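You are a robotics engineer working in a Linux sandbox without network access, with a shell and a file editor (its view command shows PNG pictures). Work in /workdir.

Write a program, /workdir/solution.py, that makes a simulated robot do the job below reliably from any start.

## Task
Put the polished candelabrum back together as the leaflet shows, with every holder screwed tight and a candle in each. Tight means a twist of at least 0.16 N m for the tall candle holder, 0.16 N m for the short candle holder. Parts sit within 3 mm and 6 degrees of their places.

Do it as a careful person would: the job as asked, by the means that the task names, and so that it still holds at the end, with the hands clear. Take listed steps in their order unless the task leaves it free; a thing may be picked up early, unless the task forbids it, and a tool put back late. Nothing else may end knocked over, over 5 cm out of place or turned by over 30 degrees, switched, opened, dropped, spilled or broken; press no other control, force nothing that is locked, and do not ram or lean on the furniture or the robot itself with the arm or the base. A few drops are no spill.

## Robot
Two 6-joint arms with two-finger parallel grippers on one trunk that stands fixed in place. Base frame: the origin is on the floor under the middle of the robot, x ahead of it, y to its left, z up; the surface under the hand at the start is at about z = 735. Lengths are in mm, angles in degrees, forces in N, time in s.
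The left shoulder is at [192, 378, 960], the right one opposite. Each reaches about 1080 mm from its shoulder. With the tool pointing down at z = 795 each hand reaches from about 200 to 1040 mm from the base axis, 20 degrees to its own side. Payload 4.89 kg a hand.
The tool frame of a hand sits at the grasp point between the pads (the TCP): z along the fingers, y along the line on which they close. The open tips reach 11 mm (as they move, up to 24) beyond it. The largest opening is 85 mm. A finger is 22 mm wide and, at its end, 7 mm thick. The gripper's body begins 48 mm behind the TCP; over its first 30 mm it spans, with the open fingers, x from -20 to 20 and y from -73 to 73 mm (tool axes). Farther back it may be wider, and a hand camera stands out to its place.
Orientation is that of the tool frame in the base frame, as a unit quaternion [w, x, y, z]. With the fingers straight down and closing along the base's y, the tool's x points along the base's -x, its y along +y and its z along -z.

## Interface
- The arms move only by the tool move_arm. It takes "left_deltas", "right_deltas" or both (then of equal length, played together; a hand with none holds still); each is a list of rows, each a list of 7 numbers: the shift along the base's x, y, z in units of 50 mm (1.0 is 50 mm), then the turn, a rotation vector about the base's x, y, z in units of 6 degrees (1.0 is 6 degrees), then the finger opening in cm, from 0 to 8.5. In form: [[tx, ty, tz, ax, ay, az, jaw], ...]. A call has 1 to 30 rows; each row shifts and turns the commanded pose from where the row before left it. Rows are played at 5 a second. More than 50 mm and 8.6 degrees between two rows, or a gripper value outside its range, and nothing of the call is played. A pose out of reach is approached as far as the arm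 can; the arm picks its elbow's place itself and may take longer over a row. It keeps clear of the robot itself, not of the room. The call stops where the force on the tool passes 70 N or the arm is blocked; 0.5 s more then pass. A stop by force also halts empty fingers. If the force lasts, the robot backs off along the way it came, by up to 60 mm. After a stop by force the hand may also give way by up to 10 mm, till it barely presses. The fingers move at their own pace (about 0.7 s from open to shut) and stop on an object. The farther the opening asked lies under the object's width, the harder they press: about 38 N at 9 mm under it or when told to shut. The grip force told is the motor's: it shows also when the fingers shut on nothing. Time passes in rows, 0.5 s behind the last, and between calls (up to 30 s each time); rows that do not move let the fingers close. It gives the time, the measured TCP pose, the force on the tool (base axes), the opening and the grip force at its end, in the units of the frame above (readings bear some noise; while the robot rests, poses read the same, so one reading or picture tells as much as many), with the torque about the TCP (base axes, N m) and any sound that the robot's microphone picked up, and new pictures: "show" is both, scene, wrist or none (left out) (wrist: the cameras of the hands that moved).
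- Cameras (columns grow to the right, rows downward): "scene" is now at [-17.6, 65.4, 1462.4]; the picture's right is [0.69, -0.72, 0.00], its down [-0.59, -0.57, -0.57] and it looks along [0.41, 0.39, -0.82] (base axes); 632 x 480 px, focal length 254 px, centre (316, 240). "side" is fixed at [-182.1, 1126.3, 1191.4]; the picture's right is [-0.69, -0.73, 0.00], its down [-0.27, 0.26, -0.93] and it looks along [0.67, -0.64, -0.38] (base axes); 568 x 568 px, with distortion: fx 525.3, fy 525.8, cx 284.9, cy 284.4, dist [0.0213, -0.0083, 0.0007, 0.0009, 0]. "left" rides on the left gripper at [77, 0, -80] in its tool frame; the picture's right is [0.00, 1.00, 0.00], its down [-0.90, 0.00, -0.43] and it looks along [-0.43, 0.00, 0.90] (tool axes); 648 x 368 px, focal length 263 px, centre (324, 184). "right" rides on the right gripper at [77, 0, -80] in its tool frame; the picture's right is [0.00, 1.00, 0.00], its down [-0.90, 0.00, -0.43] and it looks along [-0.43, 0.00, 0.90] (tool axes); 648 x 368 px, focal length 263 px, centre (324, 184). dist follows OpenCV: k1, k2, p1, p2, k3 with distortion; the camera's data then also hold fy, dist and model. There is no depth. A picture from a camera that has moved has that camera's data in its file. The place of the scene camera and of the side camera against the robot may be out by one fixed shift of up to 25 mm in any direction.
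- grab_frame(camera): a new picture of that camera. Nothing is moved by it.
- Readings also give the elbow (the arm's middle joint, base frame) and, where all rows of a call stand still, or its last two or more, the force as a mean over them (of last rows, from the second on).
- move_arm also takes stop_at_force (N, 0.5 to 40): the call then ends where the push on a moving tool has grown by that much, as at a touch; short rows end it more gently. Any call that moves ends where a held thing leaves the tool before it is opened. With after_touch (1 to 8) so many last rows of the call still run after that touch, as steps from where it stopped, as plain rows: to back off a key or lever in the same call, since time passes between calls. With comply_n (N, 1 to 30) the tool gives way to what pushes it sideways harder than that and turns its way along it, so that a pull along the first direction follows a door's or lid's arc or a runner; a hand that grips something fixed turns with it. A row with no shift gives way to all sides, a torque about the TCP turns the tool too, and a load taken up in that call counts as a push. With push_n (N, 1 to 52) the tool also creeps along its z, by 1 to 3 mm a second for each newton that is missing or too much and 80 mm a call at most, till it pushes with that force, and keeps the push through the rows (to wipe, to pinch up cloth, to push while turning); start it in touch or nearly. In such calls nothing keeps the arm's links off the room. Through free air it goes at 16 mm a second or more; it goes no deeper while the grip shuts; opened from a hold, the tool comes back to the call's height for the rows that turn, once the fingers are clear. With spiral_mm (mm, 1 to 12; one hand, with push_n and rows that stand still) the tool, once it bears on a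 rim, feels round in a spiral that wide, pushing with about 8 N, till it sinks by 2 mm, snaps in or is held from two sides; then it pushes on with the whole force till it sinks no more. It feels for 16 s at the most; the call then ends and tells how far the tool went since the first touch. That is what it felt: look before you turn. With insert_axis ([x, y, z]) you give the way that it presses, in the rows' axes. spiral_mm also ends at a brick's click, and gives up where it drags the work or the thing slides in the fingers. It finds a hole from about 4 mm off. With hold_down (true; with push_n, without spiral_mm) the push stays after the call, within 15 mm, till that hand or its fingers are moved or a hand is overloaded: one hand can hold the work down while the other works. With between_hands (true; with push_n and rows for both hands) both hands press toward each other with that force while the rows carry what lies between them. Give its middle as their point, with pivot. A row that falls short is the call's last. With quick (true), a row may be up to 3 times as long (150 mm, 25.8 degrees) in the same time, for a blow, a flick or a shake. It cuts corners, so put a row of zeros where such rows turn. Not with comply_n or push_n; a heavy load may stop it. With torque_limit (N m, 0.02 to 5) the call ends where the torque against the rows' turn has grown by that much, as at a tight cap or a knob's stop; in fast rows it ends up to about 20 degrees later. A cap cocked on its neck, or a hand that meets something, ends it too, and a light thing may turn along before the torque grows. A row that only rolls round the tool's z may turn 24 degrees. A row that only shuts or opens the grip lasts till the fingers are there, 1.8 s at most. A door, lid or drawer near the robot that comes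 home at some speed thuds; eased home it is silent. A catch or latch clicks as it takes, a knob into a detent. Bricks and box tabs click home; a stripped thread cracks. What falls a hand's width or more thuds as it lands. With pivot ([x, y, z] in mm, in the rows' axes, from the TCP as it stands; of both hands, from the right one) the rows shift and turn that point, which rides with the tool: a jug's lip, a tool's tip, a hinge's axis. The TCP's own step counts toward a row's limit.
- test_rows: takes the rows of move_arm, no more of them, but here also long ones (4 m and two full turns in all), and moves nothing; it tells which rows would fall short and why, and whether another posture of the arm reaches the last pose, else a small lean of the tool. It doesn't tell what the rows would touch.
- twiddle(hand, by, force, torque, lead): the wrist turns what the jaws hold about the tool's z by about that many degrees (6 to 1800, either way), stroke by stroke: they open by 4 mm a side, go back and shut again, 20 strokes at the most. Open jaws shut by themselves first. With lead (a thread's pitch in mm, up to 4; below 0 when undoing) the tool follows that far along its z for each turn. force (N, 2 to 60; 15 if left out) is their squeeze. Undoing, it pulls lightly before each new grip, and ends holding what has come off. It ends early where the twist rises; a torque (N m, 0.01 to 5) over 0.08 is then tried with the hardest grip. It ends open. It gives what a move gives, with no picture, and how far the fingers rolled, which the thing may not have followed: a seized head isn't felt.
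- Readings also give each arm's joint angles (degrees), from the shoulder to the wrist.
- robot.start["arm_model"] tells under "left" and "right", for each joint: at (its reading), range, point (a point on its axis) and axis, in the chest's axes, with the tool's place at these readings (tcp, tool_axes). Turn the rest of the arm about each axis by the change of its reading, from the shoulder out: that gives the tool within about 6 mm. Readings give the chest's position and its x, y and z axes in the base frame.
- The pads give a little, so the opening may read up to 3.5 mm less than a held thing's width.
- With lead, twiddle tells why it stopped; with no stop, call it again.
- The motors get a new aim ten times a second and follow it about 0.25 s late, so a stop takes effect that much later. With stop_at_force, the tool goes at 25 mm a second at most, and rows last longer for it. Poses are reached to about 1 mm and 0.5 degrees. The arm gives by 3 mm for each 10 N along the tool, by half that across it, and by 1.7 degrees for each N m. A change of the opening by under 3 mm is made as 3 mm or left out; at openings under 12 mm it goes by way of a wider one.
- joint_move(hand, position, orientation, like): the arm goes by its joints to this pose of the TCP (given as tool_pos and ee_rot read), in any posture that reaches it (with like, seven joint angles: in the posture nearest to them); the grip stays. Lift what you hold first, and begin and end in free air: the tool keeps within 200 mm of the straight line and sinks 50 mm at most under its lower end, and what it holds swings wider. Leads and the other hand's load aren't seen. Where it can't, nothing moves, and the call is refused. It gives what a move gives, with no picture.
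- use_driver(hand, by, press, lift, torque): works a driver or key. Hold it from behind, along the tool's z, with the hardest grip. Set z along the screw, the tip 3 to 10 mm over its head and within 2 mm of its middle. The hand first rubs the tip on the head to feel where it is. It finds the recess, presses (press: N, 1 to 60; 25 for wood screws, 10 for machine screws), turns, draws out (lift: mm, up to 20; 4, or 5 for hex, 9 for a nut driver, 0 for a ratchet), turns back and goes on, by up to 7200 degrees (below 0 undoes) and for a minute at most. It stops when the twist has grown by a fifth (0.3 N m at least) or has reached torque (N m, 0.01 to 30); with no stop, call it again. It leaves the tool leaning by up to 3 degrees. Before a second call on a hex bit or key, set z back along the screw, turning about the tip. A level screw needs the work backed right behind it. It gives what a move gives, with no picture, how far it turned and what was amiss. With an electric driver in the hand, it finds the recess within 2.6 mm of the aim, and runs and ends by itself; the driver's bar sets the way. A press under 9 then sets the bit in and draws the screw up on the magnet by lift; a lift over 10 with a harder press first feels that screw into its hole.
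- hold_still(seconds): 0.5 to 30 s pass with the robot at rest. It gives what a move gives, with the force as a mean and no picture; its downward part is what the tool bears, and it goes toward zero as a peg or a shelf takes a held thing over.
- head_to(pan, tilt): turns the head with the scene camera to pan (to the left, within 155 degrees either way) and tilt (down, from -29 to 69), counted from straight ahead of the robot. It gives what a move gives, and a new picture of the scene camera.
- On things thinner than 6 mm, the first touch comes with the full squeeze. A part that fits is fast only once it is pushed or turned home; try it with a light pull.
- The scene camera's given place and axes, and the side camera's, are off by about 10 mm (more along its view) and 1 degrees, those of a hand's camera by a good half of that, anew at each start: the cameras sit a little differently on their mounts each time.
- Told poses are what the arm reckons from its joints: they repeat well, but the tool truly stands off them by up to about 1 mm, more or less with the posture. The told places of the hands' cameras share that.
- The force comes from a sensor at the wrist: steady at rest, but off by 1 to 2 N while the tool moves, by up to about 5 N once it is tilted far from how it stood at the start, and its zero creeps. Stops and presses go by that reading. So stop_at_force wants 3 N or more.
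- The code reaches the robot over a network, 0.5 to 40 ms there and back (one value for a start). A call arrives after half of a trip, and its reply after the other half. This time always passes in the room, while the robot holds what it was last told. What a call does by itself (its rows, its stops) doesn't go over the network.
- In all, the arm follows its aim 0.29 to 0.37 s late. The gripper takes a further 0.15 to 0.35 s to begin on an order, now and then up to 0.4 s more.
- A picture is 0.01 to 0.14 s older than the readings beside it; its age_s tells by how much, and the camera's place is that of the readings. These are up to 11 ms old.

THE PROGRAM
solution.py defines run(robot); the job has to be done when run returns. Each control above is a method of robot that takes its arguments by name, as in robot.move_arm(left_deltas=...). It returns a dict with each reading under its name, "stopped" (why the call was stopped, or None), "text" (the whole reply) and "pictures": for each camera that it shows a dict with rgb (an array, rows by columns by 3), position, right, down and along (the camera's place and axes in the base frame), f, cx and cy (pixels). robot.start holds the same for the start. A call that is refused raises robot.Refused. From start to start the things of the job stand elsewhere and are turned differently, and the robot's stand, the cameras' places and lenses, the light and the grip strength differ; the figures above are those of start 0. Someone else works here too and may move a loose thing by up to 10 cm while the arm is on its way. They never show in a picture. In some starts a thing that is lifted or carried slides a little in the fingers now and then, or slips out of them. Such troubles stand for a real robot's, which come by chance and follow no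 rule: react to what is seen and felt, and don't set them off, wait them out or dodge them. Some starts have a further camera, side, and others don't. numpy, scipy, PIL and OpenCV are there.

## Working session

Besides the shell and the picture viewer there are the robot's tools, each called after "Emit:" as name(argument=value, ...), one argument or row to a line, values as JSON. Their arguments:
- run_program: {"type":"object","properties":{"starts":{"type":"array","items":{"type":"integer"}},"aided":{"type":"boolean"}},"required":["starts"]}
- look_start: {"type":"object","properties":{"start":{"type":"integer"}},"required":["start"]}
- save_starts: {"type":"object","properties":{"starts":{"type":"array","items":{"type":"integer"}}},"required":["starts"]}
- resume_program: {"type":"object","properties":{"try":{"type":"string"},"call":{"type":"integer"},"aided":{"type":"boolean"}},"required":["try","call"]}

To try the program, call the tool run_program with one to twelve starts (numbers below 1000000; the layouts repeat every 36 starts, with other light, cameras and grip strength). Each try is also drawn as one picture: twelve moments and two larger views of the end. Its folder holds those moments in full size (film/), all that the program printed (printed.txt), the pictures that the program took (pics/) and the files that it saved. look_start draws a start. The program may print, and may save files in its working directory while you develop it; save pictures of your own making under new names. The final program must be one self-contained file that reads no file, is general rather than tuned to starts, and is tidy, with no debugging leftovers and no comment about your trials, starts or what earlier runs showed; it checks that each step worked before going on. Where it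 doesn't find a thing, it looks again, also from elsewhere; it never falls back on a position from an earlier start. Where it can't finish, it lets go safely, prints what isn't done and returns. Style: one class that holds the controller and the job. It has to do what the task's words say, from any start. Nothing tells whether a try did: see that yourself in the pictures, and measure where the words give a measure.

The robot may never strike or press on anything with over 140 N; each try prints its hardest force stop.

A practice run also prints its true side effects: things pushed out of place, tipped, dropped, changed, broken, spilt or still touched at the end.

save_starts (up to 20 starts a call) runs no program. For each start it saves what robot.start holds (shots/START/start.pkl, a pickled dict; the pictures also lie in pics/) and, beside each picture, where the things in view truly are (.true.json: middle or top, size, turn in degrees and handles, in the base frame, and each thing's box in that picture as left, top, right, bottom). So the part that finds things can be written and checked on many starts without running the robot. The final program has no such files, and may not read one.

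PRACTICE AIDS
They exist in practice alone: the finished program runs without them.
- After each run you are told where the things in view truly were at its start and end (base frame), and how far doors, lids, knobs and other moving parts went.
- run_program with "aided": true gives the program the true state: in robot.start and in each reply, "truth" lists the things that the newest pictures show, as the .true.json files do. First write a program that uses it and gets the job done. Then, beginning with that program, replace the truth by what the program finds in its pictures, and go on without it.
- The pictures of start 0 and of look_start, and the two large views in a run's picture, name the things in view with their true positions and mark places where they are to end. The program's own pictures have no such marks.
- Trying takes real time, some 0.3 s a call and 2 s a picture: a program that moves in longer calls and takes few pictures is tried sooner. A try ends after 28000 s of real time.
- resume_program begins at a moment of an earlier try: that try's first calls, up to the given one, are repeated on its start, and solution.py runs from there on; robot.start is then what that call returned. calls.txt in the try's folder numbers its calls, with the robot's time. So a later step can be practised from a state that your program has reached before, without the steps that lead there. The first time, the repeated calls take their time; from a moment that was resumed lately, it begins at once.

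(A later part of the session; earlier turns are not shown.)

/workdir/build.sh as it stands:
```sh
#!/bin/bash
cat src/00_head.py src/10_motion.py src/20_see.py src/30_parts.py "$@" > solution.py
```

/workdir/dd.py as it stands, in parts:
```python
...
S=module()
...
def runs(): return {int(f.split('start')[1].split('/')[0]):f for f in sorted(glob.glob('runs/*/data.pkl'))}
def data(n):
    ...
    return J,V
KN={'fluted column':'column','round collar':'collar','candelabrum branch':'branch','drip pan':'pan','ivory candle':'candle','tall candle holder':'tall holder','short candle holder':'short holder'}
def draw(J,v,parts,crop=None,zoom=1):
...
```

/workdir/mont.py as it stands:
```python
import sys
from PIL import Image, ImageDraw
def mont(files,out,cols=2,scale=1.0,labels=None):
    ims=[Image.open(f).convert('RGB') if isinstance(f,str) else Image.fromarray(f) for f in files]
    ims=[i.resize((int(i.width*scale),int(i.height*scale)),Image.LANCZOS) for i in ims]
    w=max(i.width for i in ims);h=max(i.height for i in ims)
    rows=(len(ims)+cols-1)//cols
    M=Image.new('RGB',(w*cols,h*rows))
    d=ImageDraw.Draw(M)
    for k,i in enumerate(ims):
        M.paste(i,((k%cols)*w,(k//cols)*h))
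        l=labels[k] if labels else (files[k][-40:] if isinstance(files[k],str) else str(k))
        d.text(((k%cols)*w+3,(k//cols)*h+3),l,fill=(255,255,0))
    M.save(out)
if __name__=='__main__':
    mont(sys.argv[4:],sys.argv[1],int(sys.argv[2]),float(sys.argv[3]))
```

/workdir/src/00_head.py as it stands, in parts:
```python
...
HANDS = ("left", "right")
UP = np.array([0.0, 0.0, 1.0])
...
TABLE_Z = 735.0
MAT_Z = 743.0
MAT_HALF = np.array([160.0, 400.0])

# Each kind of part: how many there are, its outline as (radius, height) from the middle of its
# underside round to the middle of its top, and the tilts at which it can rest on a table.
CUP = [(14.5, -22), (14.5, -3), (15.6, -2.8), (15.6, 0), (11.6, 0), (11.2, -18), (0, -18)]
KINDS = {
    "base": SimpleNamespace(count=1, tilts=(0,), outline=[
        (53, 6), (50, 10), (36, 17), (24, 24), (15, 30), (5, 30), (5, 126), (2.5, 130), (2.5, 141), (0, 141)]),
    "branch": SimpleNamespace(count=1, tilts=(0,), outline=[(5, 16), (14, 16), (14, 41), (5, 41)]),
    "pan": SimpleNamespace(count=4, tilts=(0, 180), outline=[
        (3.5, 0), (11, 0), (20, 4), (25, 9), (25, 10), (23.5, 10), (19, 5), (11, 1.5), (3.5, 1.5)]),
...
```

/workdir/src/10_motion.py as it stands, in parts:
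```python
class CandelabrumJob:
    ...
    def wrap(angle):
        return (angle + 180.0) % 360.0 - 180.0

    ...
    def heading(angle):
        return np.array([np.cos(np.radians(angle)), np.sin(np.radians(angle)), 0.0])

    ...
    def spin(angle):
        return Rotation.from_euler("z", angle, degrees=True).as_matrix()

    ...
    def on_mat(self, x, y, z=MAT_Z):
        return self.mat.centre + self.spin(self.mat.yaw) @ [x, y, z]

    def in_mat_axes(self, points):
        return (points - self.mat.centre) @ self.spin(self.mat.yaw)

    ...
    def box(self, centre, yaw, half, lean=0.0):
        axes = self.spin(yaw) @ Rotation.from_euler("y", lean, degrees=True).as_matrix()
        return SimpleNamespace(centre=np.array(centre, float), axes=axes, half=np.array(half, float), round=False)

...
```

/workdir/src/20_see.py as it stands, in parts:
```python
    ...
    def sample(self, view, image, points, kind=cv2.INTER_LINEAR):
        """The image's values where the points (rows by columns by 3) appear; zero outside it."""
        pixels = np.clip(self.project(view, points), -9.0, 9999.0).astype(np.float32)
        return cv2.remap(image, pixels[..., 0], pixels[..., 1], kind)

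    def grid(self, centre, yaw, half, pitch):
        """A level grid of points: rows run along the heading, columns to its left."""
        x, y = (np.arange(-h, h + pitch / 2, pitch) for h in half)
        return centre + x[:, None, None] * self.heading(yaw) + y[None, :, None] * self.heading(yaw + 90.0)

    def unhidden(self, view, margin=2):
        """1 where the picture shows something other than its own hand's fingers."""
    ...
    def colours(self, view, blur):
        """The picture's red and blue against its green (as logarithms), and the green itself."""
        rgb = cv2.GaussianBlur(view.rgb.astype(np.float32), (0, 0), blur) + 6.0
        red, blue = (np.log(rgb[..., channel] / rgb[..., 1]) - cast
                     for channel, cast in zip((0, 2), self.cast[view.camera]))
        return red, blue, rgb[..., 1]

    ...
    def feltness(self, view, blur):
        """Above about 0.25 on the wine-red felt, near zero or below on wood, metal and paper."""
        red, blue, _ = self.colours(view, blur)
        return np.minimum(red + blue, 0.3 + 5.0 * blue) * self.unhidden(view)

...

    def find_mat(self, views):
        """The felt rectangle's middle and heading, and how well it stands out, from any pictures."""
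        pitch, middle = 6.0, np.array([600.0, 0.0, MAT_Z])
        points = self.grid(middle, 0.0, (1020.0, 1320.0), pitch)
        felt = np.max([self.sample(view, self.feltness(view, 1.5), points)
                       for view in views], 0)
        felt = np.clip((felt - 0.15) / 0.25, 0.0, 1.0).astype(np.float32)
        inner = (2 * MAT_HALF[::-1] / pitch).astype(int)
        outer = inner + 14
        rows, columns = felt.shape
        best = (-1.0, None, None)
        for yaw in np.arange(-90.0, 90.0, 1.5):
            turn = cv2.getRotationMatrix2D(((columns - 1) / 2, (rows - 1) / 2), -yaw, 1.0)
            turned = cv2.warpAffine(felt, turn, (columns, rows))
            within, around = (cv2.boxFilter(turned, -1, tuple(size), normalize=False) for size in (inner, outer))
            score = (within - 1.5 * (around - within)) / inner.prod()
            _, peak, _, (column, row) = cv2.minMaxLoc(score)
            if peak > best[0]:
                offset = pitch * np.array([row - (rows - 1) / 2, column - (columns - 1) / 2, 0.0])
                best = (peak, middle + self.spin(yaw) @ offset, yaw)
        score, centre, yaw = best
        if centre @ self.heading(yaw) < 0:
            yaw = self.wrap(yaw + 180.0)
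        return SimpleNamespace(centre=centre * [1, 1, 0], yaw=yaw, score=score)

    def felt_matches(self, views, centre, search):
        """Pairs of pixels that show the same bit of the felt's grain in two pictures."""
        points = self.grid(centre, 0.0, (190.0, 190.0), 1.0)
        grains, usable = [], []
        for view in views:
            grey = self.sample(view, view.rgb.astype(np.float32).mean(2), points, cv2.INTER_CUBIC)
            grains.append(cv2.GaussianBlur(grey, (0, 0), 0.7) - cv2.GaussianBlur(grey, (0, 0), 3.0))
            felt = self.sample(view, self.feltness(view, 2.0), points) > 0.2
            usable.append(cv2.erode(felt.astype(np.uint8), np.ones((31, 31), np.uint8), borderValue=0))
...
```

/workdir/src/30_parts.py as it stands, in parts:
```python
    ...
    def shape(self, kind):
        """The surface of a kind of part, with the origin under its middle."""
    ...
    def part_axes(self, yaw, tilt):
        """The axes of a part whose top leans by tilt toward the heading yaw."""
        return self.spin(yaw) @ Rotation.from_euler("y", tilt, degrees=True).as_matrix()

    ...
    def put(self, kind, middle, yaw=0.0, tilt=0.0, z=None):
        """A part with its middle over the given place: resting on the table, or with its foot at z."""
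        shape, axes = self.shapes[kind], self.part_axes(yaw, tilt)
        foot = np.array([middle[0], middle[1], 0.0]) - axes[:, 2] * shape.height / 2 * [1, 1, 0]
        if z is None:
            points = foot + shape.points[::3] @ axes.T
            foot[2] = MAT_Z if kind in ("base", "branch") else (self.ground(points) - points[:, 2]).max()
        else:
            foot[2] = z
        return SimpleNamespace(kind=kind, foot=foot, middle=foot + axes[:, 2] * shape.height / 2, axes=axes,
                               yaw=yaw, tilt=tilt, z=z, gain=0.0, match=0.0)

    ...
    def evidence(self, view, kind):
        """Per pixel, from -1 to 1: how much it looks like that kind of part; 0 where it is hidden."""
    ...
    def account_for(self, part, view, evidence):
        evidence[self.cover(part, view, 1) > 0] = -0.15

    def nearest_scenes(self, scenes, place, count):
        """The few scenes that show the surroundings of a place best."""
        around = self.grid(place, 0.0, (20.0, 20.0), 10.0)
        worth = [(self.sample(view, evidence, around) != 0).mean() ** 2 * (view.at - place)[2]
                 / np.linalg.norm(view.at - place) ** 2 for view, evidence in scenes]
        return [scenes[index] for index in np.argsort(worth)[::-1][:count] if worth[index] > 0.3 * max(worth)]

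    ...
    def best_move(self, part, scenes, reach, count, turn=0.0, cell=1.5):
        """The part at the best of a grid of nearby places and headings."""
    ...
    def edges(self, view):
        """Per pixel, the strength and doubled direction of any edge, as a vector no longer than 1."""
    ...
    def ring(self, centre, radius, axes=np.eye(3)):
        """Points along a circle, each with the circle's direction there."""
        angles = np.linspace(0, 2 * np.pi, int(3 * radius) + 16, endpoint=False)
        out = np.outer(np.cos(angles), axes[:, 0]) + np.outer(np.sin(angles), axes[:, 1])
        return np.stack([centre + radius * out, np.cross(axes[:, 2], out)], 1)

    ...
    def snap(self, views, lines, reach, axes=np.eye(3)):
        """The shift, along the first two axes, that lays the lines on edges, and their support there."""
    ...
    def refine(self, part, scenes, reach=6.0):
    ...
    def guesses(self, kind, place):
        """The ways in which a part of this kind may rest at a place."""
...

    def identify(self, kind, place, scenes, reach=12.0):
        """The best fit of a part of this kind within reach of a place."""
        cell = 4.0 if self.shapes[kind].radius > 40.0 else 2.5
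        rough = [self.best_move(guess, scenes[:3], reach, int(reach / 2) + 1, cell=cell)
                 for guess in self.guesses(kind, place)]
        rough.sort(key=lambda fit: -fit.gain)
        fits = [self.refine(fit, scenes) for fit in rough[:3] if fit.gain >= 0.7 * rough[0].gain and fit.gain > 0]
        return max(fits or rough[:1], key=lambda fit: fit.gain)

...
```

```bash
cd /workdir; cat > t11.py <<'EOF'
from dd import *
from collections import defaultdict
cfg={'pan':[(24.9,10),(23.7,10)],'column':[(13.1,58),(6.2,58)],'collar':[(12.7,20),(6.2,20)],'short holder':[(15.9,38),(11.55,38)],'branch':[(13.8,41)]}
acc=defaultdict(list)
for n in runs():
    J,V=data(n); prev=None
    for t,v in V['close']:
        k=KN[t['name']]
        if k not in cfg or t['tilt']>0: continue
        p=J.put(k,t['centre'],t['yaw'],z=753 if k=='pan' else None)
        L=np.vstack([J.ring(p.foot+z*S.UP,r) for r,z in cfg[k]])
        sh,su=J.snap([v],L,4)
        ray=(p.foot-v.at)*[1,1,0]; d=np.linalg.norm(ray); ray/=d
        if prev and prev[0] is t: acc[k].append([*(sh+prev[1])[:2]/2,*(sh-prev[1])[:2],su,prev[2]])
        prev=(t,sh,su)
for k,a in acc.items():
    a=np.array(a); print(k,len(a),'mean',a.mean(0),'rms',np.sqrt((a**2).mean(0))[:4],'max',abs(a).max(0)[:4],'minsup',a[:,4:].min())
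print(np.array(acc['pan']))
EOF
python3 t11.py
```

```text
branch 12 mean [-1.04  0.18 -1.43 -0.92  0.52  0.54] rms [1.36 0.56 1.78 1.44] max [3.5  1.15 3.   3.4 ] minsup 0.22159365637049114
column 11 mean [ 0.02 -0.2   0.24 -0.15  0.71  0.54] rms [0.6  0.54 0.75 0.51] max [1.  1.3 1.4 0.9] minsup 0.38639386879652127
pan 12 mean [0.04 0.48 1.23 0.41 0.6  0.57] rms [1.04 0.84 2.16 2.21] max [2.35 1.6  5.7  6.5 ] minsup 0.35951549174205294
short holder 13 mean [-0.17  0.13 -0.33 -0.42  0.56  0.58] rms [0.5  0.74 1.04 0.97] max [1.2  1.55 1.9  2.2 ] minsup 0.45250758682036024
collar 9 mean [ 0.04  0.01 -0.11  0.23  0.68  0.55] rms [0.57 0.59 1.   0.65] max [1.15 1.3  1.5  1.  ] minsup 0.36470801312799606
[[ 1.6   0.5   1.8   0.    0.58  0.57]
 [-0.35 -0.2   0.7   0.6   0.75  0.56]
 [-0.8   0.3   1.6  -1.6   0.63  0.69]
 [-0.1   1.25 -0.2  -1.5   0.69  0.71]
 [ 0.1  -0.85 -1.8   0.3   0.51  0.36]
 [-0.75  1.6   5.7   1.6   0.51  0.43]
 [ 0.05  1.5   0.9  -1.2   0.6   0.68]
 [ 2.35  0.8   1.1   2.2   0.55  0.47]
 [ 0.2   0.25 -0.2  -1.5   0.64  0.69]
 [ 0.05  0.5   0.5  -0.2   0.76  0.63]
 [ 0.05  0.15  1.9  -0.3   0.56  0.59]
 [-1.9  -0.05  2.8   6.5   0.44  0.41]]
```

```bash
cd /workdir; cat > t12.py <<'EOF'
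from dd import *
from scipy.optimize import minimize
D={}
for n in runs():
    J,V=data(n)
    for t,v in V['close']:
        k=KN[t['name']]
        if k in('collar','column') and t['tilt']==0: D.setdefault(k,[]).append((J,t,v,J.evidence(v,k)))
def sc(k,outline):
    S.KINDS[k].outline=outline; sh=J.shape(k); g=[]
    for JJ,t,v,e in D[k]:
        JJ.shapes[k]=sh; g.append(JJ.best_move(JJ.put(k,t['centre']),[(v,e)],1.0,3,cell=1.2).gain)
    return np.mean(g)
col=lambda x:[(6.2,0),(12.7,0),(12.7,2),(17.3,x[0]),(17.3,20-x[0]),(x[1],x[2]),(x[3],x[4]),(12.7,18.5),(12.7,20),(6.2,20)]
print(sc('collar',S.KINDS['collar'].outline))
rng=np.random.default_rng(0)
for k,f,x in (('collar',col,np.array([8,15,15,12.5,17.])),('column',lambda x:[(6.2,0),(14.5,0),(14.5,1),(12.5,7),(17.5,25),(21,x[0]),(21,x[1]),(x[2],x[3]),(13.1,58),(6.2,58)],np.array([40,45,17,52.]))):
    b=sc(k,f(x)); print(k,b)
    for i in range(120):
        y=x+rng.normal(size=len(x))*.8*(rng.random(len(x))<.5); s=sc(k,f(y))
        if s>b: b,x=s,y
    print(k,b,x)
EOF
time python3 t12.py
```

```text
303.99864991601993
collar 297.5000897332921
collar 359.6998101605098 [ 9.92 15.48 15.92 12.85 19.12]
column 432.150184214062
column 449.349106933817 [40.41 45.29 16.99 52.96]
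real	0m10.764s
user	0m10.700s
sys	0m0.259s
```

```bash
cd /workdir; python3 - <<'EOF'
s=open('src/00_head.py').read()
s=s[:s.index("# Each kind of part")]+'''# Each kind of part: how many there are, the tilts at which it can rest on a table (the usual ones
# first), the sharp rims on its top, and its outline from underside to top, both as (radius, height).
CUP = [(14.5, -22), (14.5, -3), (15.8, -2.8), (15.8, 0), (11.6, 0), (11.2, -18), (0, -18)]
KINDS = {
    "base": SimpleNamespace(count=1, tilts=(0,), rims=[], outline=[
        (53, 6), (50, 10), (36, 17), (24, 24), (15, 30), (5, 30), (5, 126), (2.5, 130), (2.5, 141), (0, 141)]),
    "branch": SimpleNamespace(count=1, tilts=(0,), rims=[], outline=[(5, 16), (14, 16), (14, 41), (5, 41)]),
    "pan": SimpleNamespace(count=4, tilts=(0, 180), rims=[(24.9, 10)], outline=[
        (3.5, 0), (11, 0), (20, 4), (25, 9), (25, 10), (23.5, 10), (19, 5), (11, 1.5), (3.5, 1.5)]),
    "column": SimpleNamespace(count=1, tilts=(0, 81, 180), rims=[(13.1, 58), (6.2, 58)], outline=[
        (6.2, 0), (14.5, 0), (14.5, 1), (12.5, 7), (17.5, 25), (21, 40), (21, 45), (13.1, 58), (6.2, 58)]),
    "tall holder": SimpleNamespace(count=1, tilts=(0, 82, 180), rims=[(15.9, 52), (11.6, 52)], outline=[
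        (2.5, 0), (10, 0), (10, 2.5), (7.3, 4.5), (7.3, 22)] + [(r, 52 + z) for r, z in CUP]),
    "short holder": SimpleNamespace(count=4, tilts=(0, 87, 180), rims=[(15.9, 38), (11.6, 38)], outline=[
        (2.5, 0), (10.5, 0), (10.5, 2.5), (7.3, 7)] + [(r, 38 + z) for r, z in CUP]),
    "collar": SimpleNamespace(count=1, tilts=(0, 90), rims=[(12.7, 20), (6.2, 20)], outline=[
        (6.2, 0), (12.7, 0), (15.5, 4), (17.3, 10), (15.5, 16), (12.7, 19.2), (12.7, 20), (6.2, 20)]),
    "candle": SimpleNamespace(count=5, tilts=(0, 90), rims=[], outline=[
        (0, 0), (10.5, 0), (10.5, 86), (7, 95), (0, 100)]),
}
BASE_HALF = 57.5
ARM_CURVE = [(13, 23.5), (28, 26), (40, 23), (55, 12), (68, 4), (78, 2.5), (88, 6), (93, 15), (93, 22)]
ARM_END = [(4.5, 21), (11.3, 34), (11.3, 35.5), (2.6, 35.5), (2.6, 47.5), (0, 47.5)]
ARM_REACH = 93.0
'''
open('src/00_head.py','w').write(s)
EOF
./build.sh dev/collect.py
cat > t13.py <<'EOF'
from dd import *
ims=[];L=[]
for n in (7,14,22,31,1,33):
    J,V=data(n); m=J.find_mat([V['scene']]); print(n,J.in_mat_axes(m.centre),m.yaw-J.mat.yaw)
    for v in V['leaf']: ims.append(draw(J,v,[])); L.append(str(n))
    ims.append(V['scene'].rgb[:368,:648]); L.append('')
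mont(ims,'v/a.png',3,.75,L)
EOF
python3 t13.py
```

```text
7 [-16.   1.   0.] 0.0
14 [  0. -21.   0.] 0.0
22 [-13.02  -3.23   0.  ] -1.5
31 [  2. -17.   0.] 0.0
1 [-17.89  21.31   0.  ] 0.0
33 [-19.68   9.06   0.  ] 0.0
```

View /workdir/v/a.png

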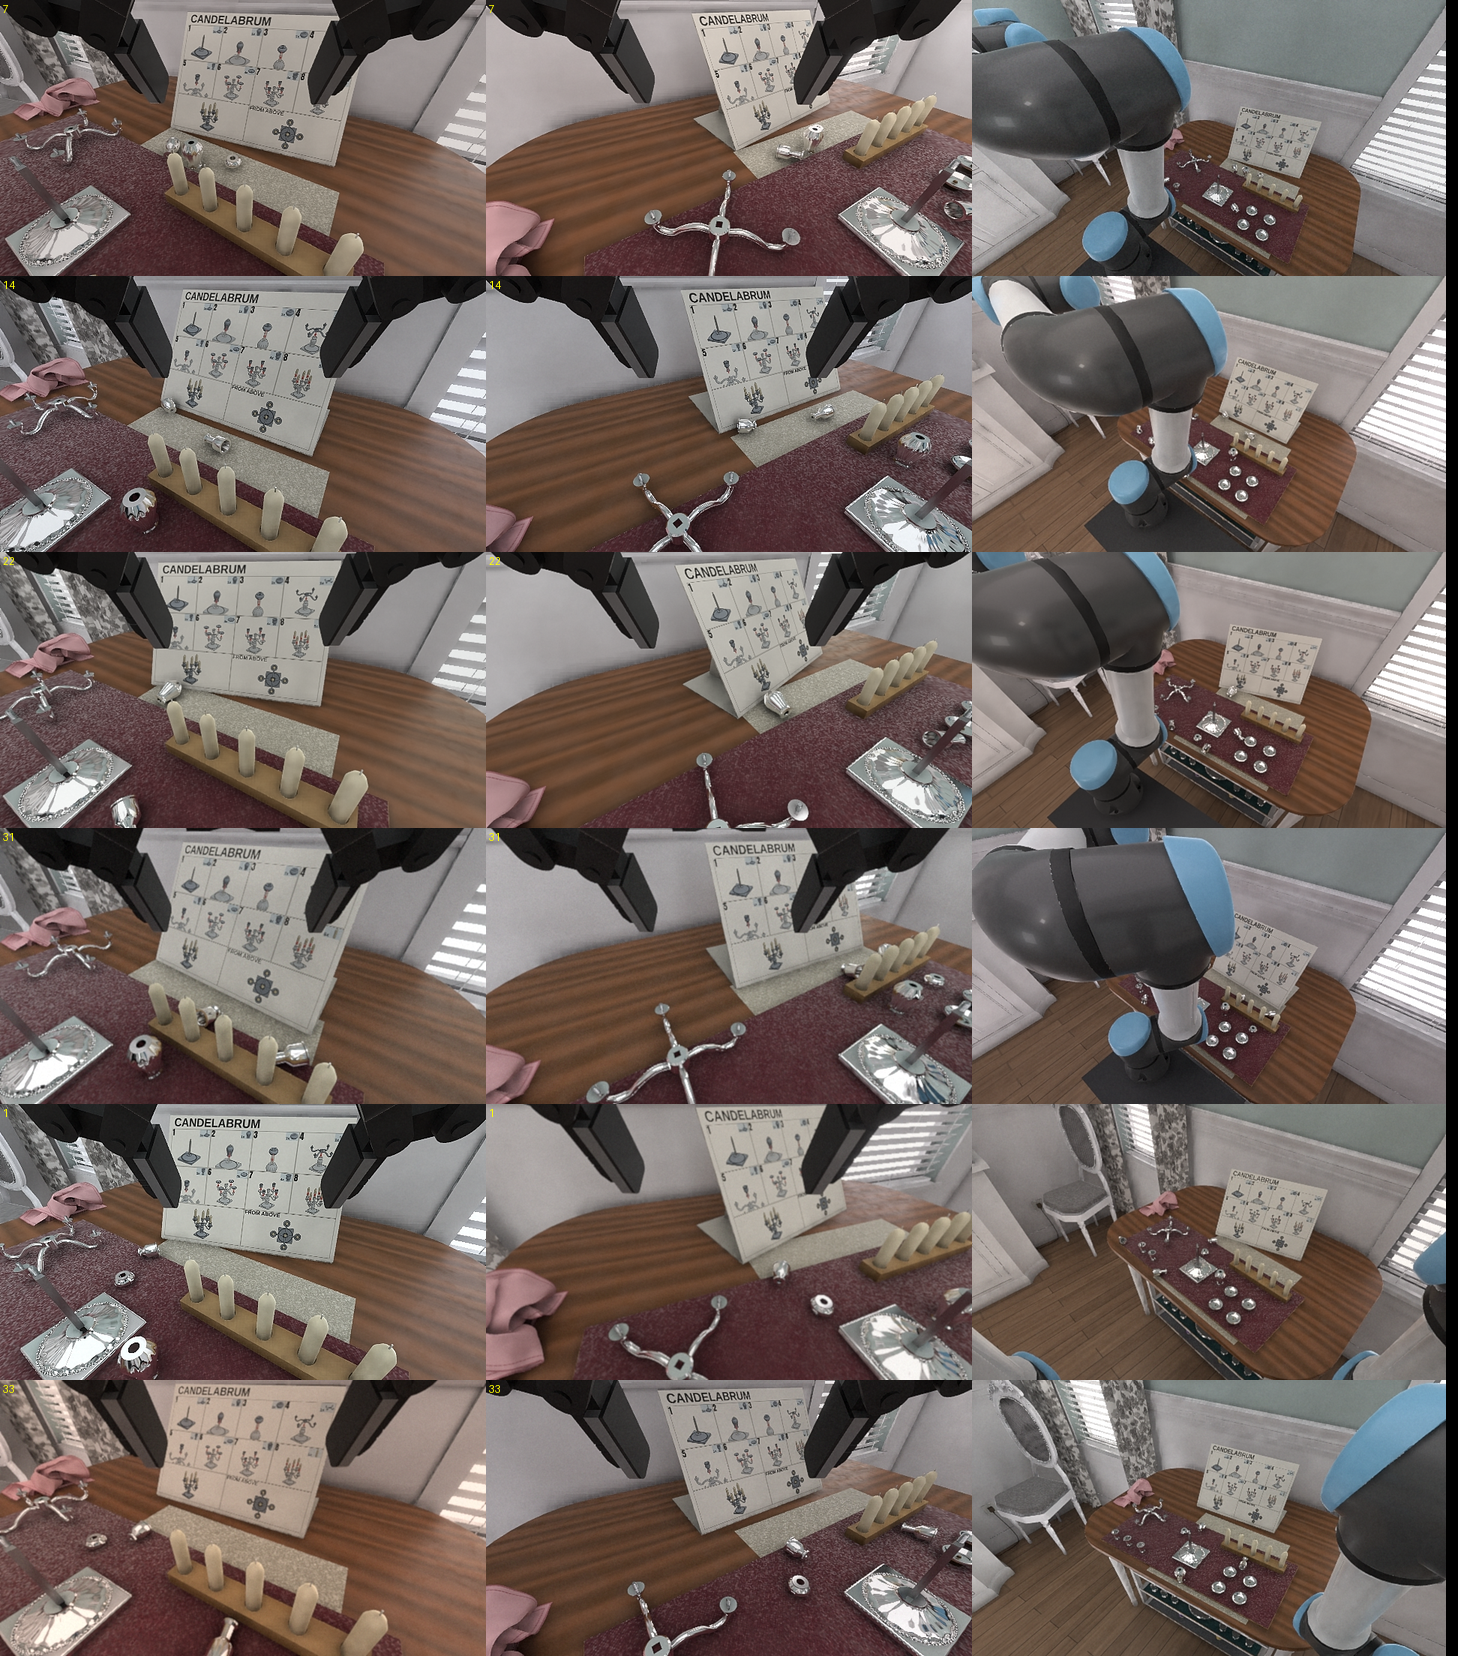

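```bash
cd /workdir; cat > t14.py <<'EOF'
from dd import *
from scipy.optimize import minimize
def plane(J,x,yaw,lean,y0,half,pitch,top=290):
    a=J.mat.yaw+yaw; up=J.part_axes(a,lean)[:,2]
    return J.on_mat(x,y0,735)+np.arange(top,0,-pitch)[:,None,None]*up+np.arange(half,-half,-pitch)[None,:,None]*J.heading(a+90)
ims=[];L=[]
for n in (7,14,22,31,1,33,12,17,20,23):
    J,V=data(n); t0=time.time(); vs=V['leaf']
    def prep(s): 
        out=[]
        for v in vs:
            g=J.colours(v,s)[2]; r,b,_=J.colours(v,5); out.append((np.log(g/J.colours(v,3*s)[2])*J.unhidden(v,8)*(r<.12)).astype(np.float32))
        return out
    G=prep(2.5)
    def sc(p,G,pitch=5):
        P=plane(J,*p,-40,300,pitch); a,b=[J.sample(v,g,P).ravel() for v,g in zip(vs,G)]
        m=(a!=0)&(b!=0); a=a[m];b=b[m]
        return a@b/np.sqrt((a@a+.5)*(b@b+.5))
    best=max(((sc((x,y,25),G),x,y) for x in range(190,380,6) for y in range(-33,34,3)))
    r=minimize(lambda p:-sc(p,G),[*best[1:],25],method='Nelder-Mead',options=dict(initial_simplex=np.array([*best[1:],25])+np.vstack([np.zeros(3),np.diag([4,2,3])])))
    G=prep(1.0); r=minimize(lambda p:-sc(p,G,2),r.x,method='Nelder-Mead',options=dict(xatol=.1,initial_simplex=r.x+np.vstack([np.zeros(3),np.diag([2,1,1])])))
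    print(n,np.array(best),r.x,-r.fun,time.time()-t0)
    P=plane(J,*r.x,-40,320,1,340); im=(np.mean([J.sample(v,v.rgb,P) for v in vs],0)).astype(np.uint8); im[40::50,::4]=(0,255,0); im[::4,20::50]=(0,255,0); ims.append(im); L.append(str(n))
mont(ims[:6],'v/a.png',2,1,L)
EOF
python3 t14.py
```

```text
7 [  0.67 280.     9.  ] [271.04   9.19  29.85] 0.706512987613678 0.5623486042022705
14 [  0.55 298.     0.  ] [281.09  -0.37  29.98] 0.8733978867530823 0.6140668392181396
22 [  0.5 268.   18. ] [258.36  15.6   29.87] 0.590262234210968 0.6621205806732178
31 [  0.49 244.    -6.  ] [231.02  -3.99  30.07] 0.8827597498893738 0.6261467933654785
1 [  0.57 274.    21.  ] [259.94  17.7   29.77] 0.8229643702507019 0.6698963642120361
33 [  0.62 298.     3.  ] [285.77   2.14  30.03] 0.8340652585029602 0.5853776931762695
12 [  0.58 316.    21.  ] [296.93  17.37  30.2 ] 0.8761802315711975 0.6197781562805176
17 [  0.67 304.     9.  ] [285.57   5.31  29.86] 0.9157648682594299 0.607905387878418
20 [  0.57 292.     0.  ] [275.82  -2.08  30.24] 0.9117444157600403 0.5828628540039062
23 [  0.57 268.     6.  ] [255.14   3.43  30.08] 0.7886192798614502 0.6249353885650635
```

View /workdir/v/a.png

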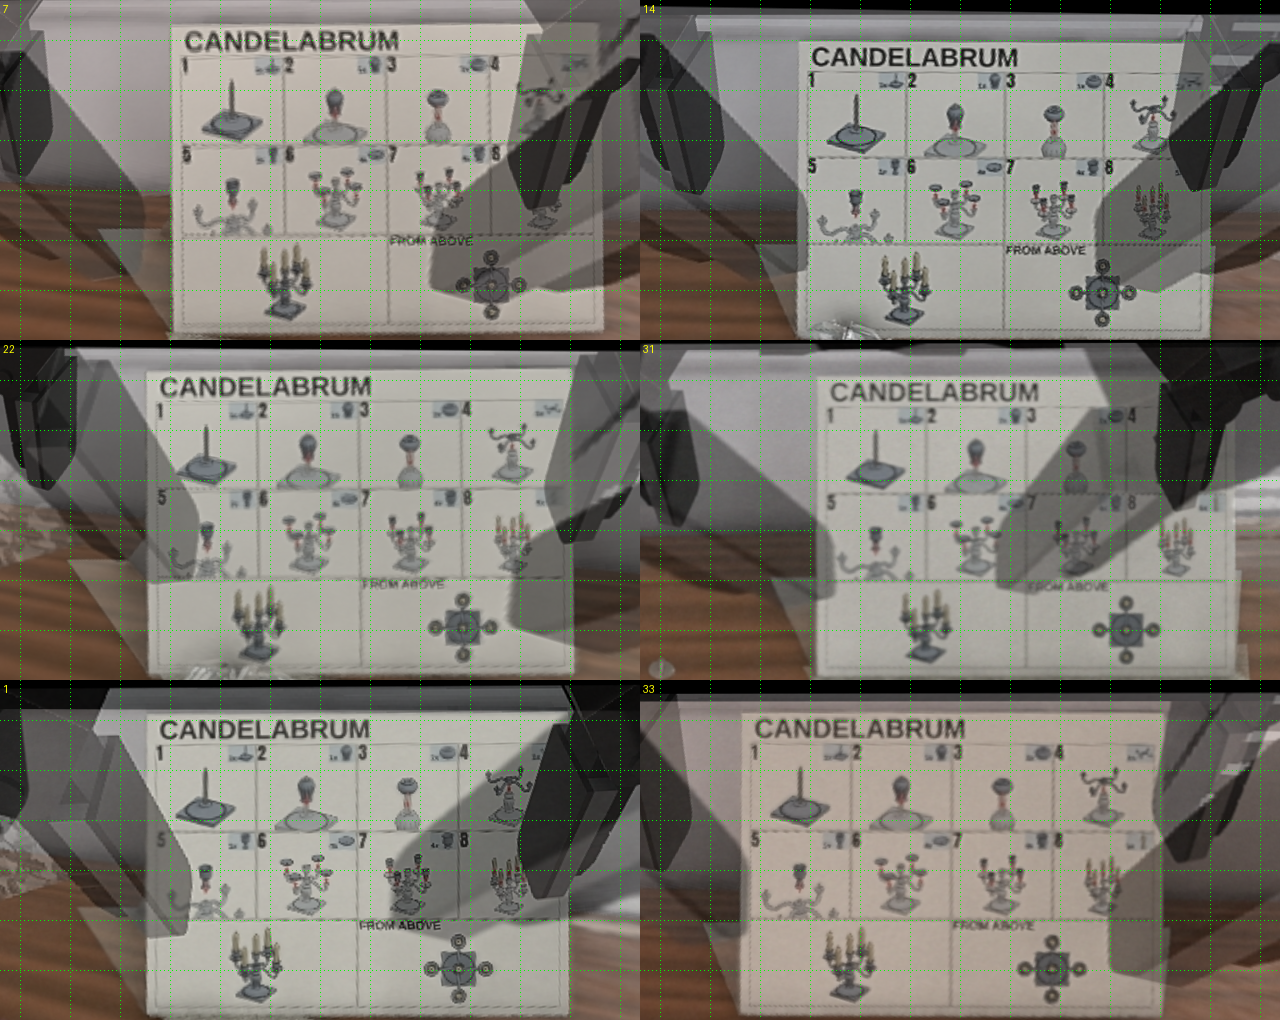

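```bash
cd /workdir; python3 - <<'EOF'
s=open('src/20_see.py').read()
a=s.index('    def find_mat(self'); b=s.index('    def felt_matches(')
s=s[:a]+'''    def mosaic(self, scenes, points):
        """The mean of the views' maps at the points, nearer views counting more, and their weight."""
        total, weight = 0.0, 0.02
        for view, image in scenes:
            values = self.sample(view, image, points)
            trust = (300.0 / np.linalg.norm(points - view.at, axis=-1)) ** 2 * (values != 0)
            total, weight = total + trust * values, weight + trust
        return (total / weight).astype(np.float32), weight

    def find_mat(self, views, middle, half, pitch, yaws):
        """The felt rectangle's middle and heading, searched for around a place."""
        scenes = [(view, np.clip((self.feltness(view, 1.2) - 0.17) / 0.1, -1.0, 1.0) * self.unhidden(view))
                  for view in views]
        middle = middle * [1, 1, 0] + MAT_Z * UP
        felt = self.mosaic(scenes, self.grid(middle, 0.0, (half, half), pitch))[0]
        if views[0].camera not in HANDS:
            felt = np.maximum(felt, -0.3)
        centre, size = (len(felt) - 1) / 2, tuple(2 * (MAT_HALF[::-1] / pitch).astype(int) + 1)
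        fits = []
        for yaw in yaws:
            turned = cv2.warpAffine(felt, cv2.getRotationMatrix2D((centre, centre), -yaw, 1.0), felt.shape)
            _, score, _, (column, row) = cv2.minMaxLoc(cv2.boxFilter(turned, -1, size))
            place = middle * [1, 1, 0] + self.spin(yaw) @ [pitch * (row - centre), pitch * (column - centre), 0.0]
            fits.append(SimpleNamespace(centre=place, score=score,
                                        yaw=yaw if place @ self.heading(yaw) > 0 else self.wrap(yaw + 180.0)))
        return max(fits, key=lambda fit: fit.score)

    def find_leaflet(self, views):
        """The leaning leaflet as a box, from the plane on which two pictures of its print agree."""
        def plane(x, turn, pitch):
            axes = self.part_axes(self.mat.yaw + turn, LEAFLET_LEAN)
            return (self.on_mat(x, 0.0, TABLE_Z) + np.arange(20.0, 290.0, pitch)[:, None, None] * axes[:, 2]
                    + np.arange(-450.0, 450.0, pitch)[None, :, None] * axes[:, 1])

        def agreement(x, turn):
            a, b = (self.sample(view, print_, plane(x, turn, 5.0)).ravel() for view, print_ in prints)
            a, b = a * (b != 0), b * (a != 0)
            return a @ b / np.sqrt((a @ a + 0.5) * (b @ b + 0.5)), x, turn

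        prints, papers = [], []
        for view in views:
            red, blue, green = self.colours(view, 6.0)
            prints.append((view, np.log(self.colours(view, 2.0)[2] / green) * self.unhidden(view, 8) * (red < 0.12)))
            papers.append((view, np.where((red < 0.1) & (blue < -0.03), 1.0, -1.0) * self.unhidden(view)))
        _, x, turn = max(agreement(x, turn) for x in np.arange(170.0, 400.0, 6.0) for turn in np.arange(-36, 37, 3.0))
        score, x, turn = max(agreement(x + dx, turn + more) for dx in np.arange(-6.0, 7.0) for more in np.arange(-3, 3.1, 0.5))
        if score < 0.3:
            return None
        points = plane(x, turn, 5.0)
        paper = self.mosaic(papers, points)[0].mean(0)
        foot = points[0, np.convolve(paper, np.ones(int(LEAFLET_HALF[1] * 2 / 5.0)), "same").argmax()]
        axes = self.part_axes(self.mat.yaw + turn, LEAFLET_LEAN)
        return self.box(foot + axes @ [LEAFLET_HALF[0] - 1.0, 0.0, LEAFLET_HALF[2] - 25.0], self.mat.yaw + turn,
                        LEAFLET_HALF + [0.0, 12.0, 10.0], LEAFLET_LEAN)

'''+s[b:]
open('src/20_see.py','w').write(s)
s=open('src/00_head.py').read()
s=s.replace("MAT_HALF = np.array([160.0, 400.0])\n","MAT_HALF = np.array([160.0, 400.0])\nLEAFLET_HALF = np.array([15.0, 212.0, 158.0])\nLEAFLET_LEAN = 30.0\n")
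open('src/00_head.py','w').write(s)
s=open('src/30_parts.py').read()
a=s.index('    def identify(self')
s=s[:a]+'''    def rims(self, part):
        return np.vstack([self.ring(part.foot + z * part.axes[:, 2], radius, part.axes)
                          for radius, z in KINDS[part.kind].rims])

    def judge(self, part, scenes):
        """Gives a fit its merit: usual poses count more, and so do rims that show as clear edges."""
        part.merit = part.gain * (0.7 if part.tilt == 180 or (part.kind == "collar" and part.tilt > 60) else 1.0)
        if KINDS[part.kind].rims and part.tilt < 60:
            support = np.mean([self.snap([view], self.rims(part), 2.5)[1] for view, _ in scenes])
            part.merit += 700.0 * max(support - 0.3, 0.0)
        return part

    def identify(self, kinds, place, scenes, reach=12.0):
        """The best fit of a part of one of these kinds within reach of a place."""
        fits = []
        for kind in kinds:
            cell = 4.0 if self.shapes[kind].radius > 40.0 else 2.5
            rough = [self.best_move(guess, scenes[:3], reach, int(reach / 2) + 1, cell=cell)
                     for guess in self.guesses(kind, place)]
            rough.sort(key=lambda fit: -fit.gain)
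            upright = [fit for fit in rough[3:] if fit.tilt == 0][:1]
            fits += [self.judge(self.refine(fit, scenes), scenes) for fit in rough[:3] + upright
                     if fit.gain > max(0.5 * rough[0].gain, 0.0)]
        return max(fits, key=lambda fit: fit.merit, default=None)

    def plausible(self, fit):
        return fit is not None and fit.match > 0.15 and fit.merit > 5.0 * self.shapes[fit.kind].radius ** 1.3

    def spots(self, scenes, size, heights):
        """Places on the table where the views agree on a patch of about this size, the plainest first."""
        agreed = []
        for z in heights:
            points = self.grid(self.on_mat(60.0, 0.0, z), self.mat.yaw, (264.0, 510.0), 3.0)
            mean, weight = self.mosaic(scenes, points)
            agreed.append(cv2.GaussianBlur(mean, (0, 0), size / 12.0))
        agreed = np.max(agreed, 0)
        peaks = (agreed == cv2.dilate(agreed, np.ones((9, 9), np.uint8))) & (agreed > 0.0) & (weight > 0.3)
        places = points[peaks][np.argsort(-agreed[peaks])] * [1, 1, 0] + 755.0 * UP
        local = (places - self.leaflet.centre) @ self.leaflet.axes
        return places[(local[:, 0] < -self.leaflet.half[0]) | (np.abs(local[:, 1]) > self.leaflet.half[1])]

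    def of_kind(self, kind):
        return [part for part in self.parts if part.kind == kind]

    def missing(self, kinds=KINDS):
        return [kind for kind in kinds if len(self.of_kind(kind)) < KINDS[kind].count]

    def take_stock(self, views):
        """Searches the pictures for the parts whose places aren't known, the biggest kinds first."""
        for kinds, size, heights in ((["base"], 100, [752]), (["candle"], 18, [750, 790, 815]), (["pan"], 44, [748, 758]),
                                     (["branch"], 20, [784]), (SMALL_KINDS, 14, [750, 762, 774, 786, 798])):
            if not self.missing(kinds):
                continue
            scenes = self.scenes(views, kinds[0], self.parts)
            places = self.spots(scenes, size, heights)[:3 if size > 50 else 14]
            fits = {}
            while self.missing(kinds):
                for index, place in enumerate(places):
                    if index not in fits:
                        fits[index] = self.identify(self.missing(kinds), place, self.nearest_scenes(scenes, place, 5))
                best = max(filter(self.plausible, fits.values()), key=lambda fit: fit.merit, default=None)
                if best is None:
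                    break
                self.parts.append(best)
                for view, evidence in scenes:
                    self.account_for(best, view, evidence)
                fits = {index: fit for index, fit in fits.items() if fit is None or (
                    fit.kind in self.missing(kinds) and np.linalg.norm(fit.middle - best.middle) > 70.0)}
'''
s=s.replace("yaw=yaw, tilt=tilt, z=z, gain=0.0, match=0.0)","yaw=yaw, tilt=tilt, z=z, gain=0.0, match=0.0, merit=0.0)")
open('src/30_parts.py','w').write(s)
s=open('src/00_head.py').read()
s=s.replace("BASE_HALF = 57.5\n",'SMALL_KINDS = ["column", "tall holder", "short holder", "collar"]\nBASE_HALF = 57.5\n')
open('src/00_head.py','w').write(s)
EOF
./build.sh dev/collect.py
cat > t15.py <<'EOF'
from dd import *
for n in map(int,sys.argv[1:]) if len(sys.argv)>1 else runs():
    J,V=data(n)
    if 'leaf' not in V: continue
    T=J.mat; t0=time.time()
    m=J.find_mat([V['scene']],np.array([600.,0,0]),1200,6.,np.arange(-90,90,1.5)); e0=J.in_mat_axes(m.centre)[:2]; J.mat=m
    m=J.find_mat(V['wide'],m.centre,520,1.,m.yaw+np.arange(-3,3.1,.25)); J.mat=T; e1=J.in_mat_axes(m.centre)[:2]; J.mat=m; t1=time.time()
    J.leaflet=J.find_leaflet(V['leaf']); t2=time.time()
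    J.take_stock(V['wide']); t3=time.time()
    print(n,e0,e1,m.yaw-T.yaw,'leaf',J.in_mat_axes(J.leaflet.centre).round(),'missing',J.missing(),np.array([t1-t0,t2-t1,t3-t2]))
    for p in J.parts:
        ts=[t for t in V['truth'] if KN[t['name']]==p.kind]; t=min(ts,key=lambda t:np.linalg.norm(p.middle-t['centre'])) if ts else None
        e=p.middle-t['centre'] if t else None
        if t is None or abs(e).max()>2.2 or abs(p.tilt-t['tilt'])>5 or p.match<.3:
            far=t is None or abs(e).max()>30
            print('    ',p.kind,'at' if far else 'err',(J.in_mat_axes(p.middle) if far else e).round(1),'tilt',round(p.tilt),'' if far else t['tilt'],'g',round(p.gain),round(p.merit),'m',round(p.match,2),round((p.yaw-m.yaw+45)%90-45,1) if p.kind=='base' else '')
EOF
python3 t15.py
```

```text
1 [-17.89  21.31] [-0.79 -0.61] 0.25 leaf [354. -45. 861.] missing ['branch'] [ 1.25  0.82 15.25]
     base at [-23.5   2.  813.5] tilt 0  g 7233 7233 m 0.83 0.0
     short holder err [-3.6 -0.1  4.4] tilt 103 73 g 536 536 m 0.6 
     short holder at [145.3  81.8 758.8] tilt 90  g 430 430 m 0.58 
12 [-7.61 45.08] [-0.8   2.05] -0.25 leaf [347.  99. 861.] missing ['branch'] [ 1.23  0.83 13.22]
     base at [-23.6   0.8 813.5] tilt 0  g 6332 6332 m 0.8 0.8
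     short holder err [-6.7 -9.7  8.9] tilt 109 46 g 475 475 m 0.53 
     short holder at [  38.5 -150.6  757.9] tilt 87  g 334 334 m 0.43 
14 [  6. -21.] [ 2.16 -2.97] -0.5 leaf [368. -75. 861.] missing ['branch', 'short holder', 'collar'] [ 1.21  0.78 14.31]
     base at [-23.4   5.4 813.5] tilt 0  g 5936 5936 m 0.77 0.9
     candle err [ 3.7 -1.6 -0.1] tilt 0 0 g 777 777 m 0.44 
     candle err [ 2.8 -5.2 -0.1] tilt 0 0 g 609 609 m 0.31 
     candle err [ 2.8  0.2 -0.1] tilt 0 0 g 392 392 m 0.22 
     candle err [ 0.9 -1.2 -0.1] tilt 0 0 g 372 372 m 0.2 
     candle err [-0.4 -5.  -0.1] tilt 0 0 g 360 360 m 0.21 
     pan err [ 2.4 -1.4  0. ] tilt 0 0 g 1323 1638 m 0.71 
     pan err [  3.2  -0.6 -10. ] tilt 0 0 g 1198 1496 m 0.74 
     pan err [  2.6  -1.7 -10. ] tilt 0 0 g 1241 1451 m 0.73 
     column at [ 312.5 -178.7  754. ] tilt 81  g 855 855 m 0.76 
     short holder err [ 1.2 -4.2 -0.1] tilt 87 87 g 439 439 m 0.55 
     tall holder at [271.   85.2 748.6] tilt 82  g 391 391 m 0.55 
     short holder err [ 3.4 -0.3 -0.1] tilt 87 87 g 254 254 m 0.36 
     short holder at [119.  263.8 757.9] tilt 87  g 247 247 m 0.33 
17 [-4. 15.] [0. 0.] 0.0 leaf [374. -31. 861.] missing ['branch'] [ 1.34  0.88 18.7 ]
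     base at [-22.1   2.4 813.5] tilt 0  g 6752 6752 m 0.79 -0.3
     candle err [ 3.5 -0.8 -0.1] tilt 0 0 g 634 634 m 0.38 
     candle err [-0.5  2.5 -0.1] tilt 0 0 g 363 363 m 0.23 
     pan err [-1.2  3.2  0. ] tilt 0 0 g 1436 1625 m 0.83 
     pan err [1.8 3.2 0. ] tilt 0 0 g 1379 1586 m 0.85 
     short holder err [-2.5 -2.  -0.1] tilt 87 87 g 570 570 m 0.73 
     short holder err [-1.6  2.3 -0.1] tilt 87 87 g 561 561 m 0.78 
     short holder at [ 251.6 -276.5  749.9] tilt 87  g 359 359 m 0.53 
     tall holder at [294.7  74.3 748.6] tilt 82  g 346 346 m 0.69 
20 [-3.91  5.29] [-0.91  1.29] 0.0 leaf [365. -73. 861.] missing ['branch'] [ 1.29  0.79 14.13]
     base at [-22.8   1.4 813.5] tilt 0  g 7507 7507 m 0.87 0.3
     short holder err [-1.9  1.1  3.5] tilt 99 87 g 592 592 m 0.76 
     short holder at [204.8  32.8 749.9] tilt 87  g 349 349 m 0.52 
22 [-13.02  -3.23] [-0.04  0.82] 0.25 leaf [353. -53. 861.] missing ['branch'] [ 1.23  0.8  14.21]
     base at [-24.    1.  813.5] tilt 0  g 6738 6738 m 0.79 -0.6
     candle err [ 3.7  3.6 -0.1] tilt 0 0 g 960 960 m 0.5 
     candle err [ 3.2  5.5 -0.1] tilt 0 0 g 811 811 m 0.42 
     candle err [ 4.6  1.8 -0.1] tilt 0 0 g 666 666 m 0.4 
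     candle err [ 4.2 -0.7 -0.1] tilt 0 0 g 655 655 m 0.38 
     candle err [-0.1  4.4 -0.1] tilt 0 0 g 645 645 m 0.35 
     pan err [-0.8  2.3  0. ] tilt 0 0 g 1796 2102 m 0.95 
     pan err [1.3 3.7 0. ] tilt 0 0 g 1623 1963 m 0.91 
     tall holder err [ 0.1  5.5 -0.4] tilt 82 82 g 601 601 m 0.73 
     short holder err [-3.1 -0.2  5.2] tilt 106 87 g 521 521 m 0.63 
     collar err [-2.3  1.8  0. ] tilt 0 0 g 279 431 m 0.57 
     short holder err [-4.1  0.3  4.9] tilt 105 87 g 413 413 m 0.61 
     short holder at [-160.6  -43.3  757.4] tilt 81  g 249 249 m 0.35 
23 [-15.75   5.13] [ 0.25 -0.87] 0.0 leaf [343. -20. 861.] missing ['branch', 'column'] [ 1.24  0.75 15.09]
     base at [-21.5   3.8 813.5] tilt 0  g 7386 7386 m 0.84 -0.1
     candle err [ 2.4 -3.5 -0.1] tilt 0 0 g 879 879 m 0.46 
     candle err [ 0.1 -1.7 -0.1] tilt 0 0 g 418 418 m 0.29 
     tall holder at [-119.8  191.1  769. ] tilt 0  g 510 736 m 0.58 
     collar err [-0.5  2.7  0. ] tilt 0 0 g 383 720 m 0.71 
     short holder err [3.5 3.4 0. ] tilt 0 0 g 483 607 m 0.63 
     short holder err [-0.4  1.7  4. ] tilt 101 87 g 583 583 m 0.68 
     short holder at [182.1 -65.6 749.9] tilt 87  g 385 385 m 0.59 
     short holder at [ 172.4 -135.1  753.6] tilt 90  g 313 313 m 0.46 
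31 [  8. -11.] [ 1.03 -2.97] -0.25 leaf [ 314. -106.  861.] missing ['branch'] [ 1.23  0.8  16.88]
     base at [-24.6   1.6 813.5] tilt 0  g 7245 7245 m 0.88 -0.2
     candle err [ 6.7 -0.7 -0.1] tilt 0 0 g 857 857 m 0.54 
     candle err [ 4.7 -4.  -0.1] tilt 0 0 g 551 551 m 0.4 
     candle err [ 1.5 -1.8 -0.1] tilt 0 0 g 514 514 m 0.28 
     pan err [0.1 2.5 0. ] tilt 0 0 g 1400 1666 m 0.87 
     collar err [ 2.3 -0.1  0. ] tilt 0 0 g 256 524 m 0.49 
     tall holder at [134.7 280.5 756.6] tilt 82  g 321 321 m 0.38 
     short holder at [ 153.3 -296.4  757.7] tilt 78  g 279 279 m 0.38 
33 [-19.68   9.06] [ 0.27 -1.03] -0.25 leaf [374. -26. 861.] missing ['branch', 'collar'] [ 1.2   0.8  12.63]
     base at [-22.5   3.5 813.5] tilt 0  g 7345 7345 m 0.83 -0.1
     column err [-1.6  0.4  1.2] tilt 5 0 g 540 799 m 0.62 
     short holder at [130.4  54.9 757.9] tilt 87  g 533 533 m 0.74 
     tall holder at [ 316.9 -131.8  748.6] tilt 82  g 257 257 m 0.44 
7 [-16.   1.] [-2.  1.] 0.0 leaf [370. -90. 861.] missing ['branch', 'collar'] [ 1.23  0.79 13.1 ]
     base at [-25.3  -2.3 813.5] tilt 0  g 5746 5746 m 0.63 -1.2
     candle err [ 2.2  7.6 -0.1] tilt 0 0 g 834 834 m 0.45 
     candle err [-1.8 -2.5 -0.1] tilt 0 0 g 766 766 m 0.44 
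     candle err [ 3.  -1.  -0.1] tilt 0 0 g 522 522 m 0.31 
     candle err [-1.8  6.5 -0.1] tilt 0 0 g 389 389 m 0.25 
     candle err [-2.2 -4.5 -0.1] tilt 0 0 g 331 331 m 0.2 
     pan err [1.7 4.7 0. ] tilt 0 0 g 1380 1559 m 0.78 
     tall holder at [-117.6  187.6  769. ] tilt 0  g 591 851 m 0.67 
     column at [291.5 -14.3 754. ] tilt 81  g 642 642 m 0.6 
     short holder at [ -58.4 -110.1  757.9] tilt 87  g 347 347 m 0.56 
     short holder err [-8.5  3.7  2.4] tilt 95 69 g 320 320 m 0.43 
     short holder at [ 87.1 234.1 762. ] tilt 0  g 184 184 m 0.24 
```

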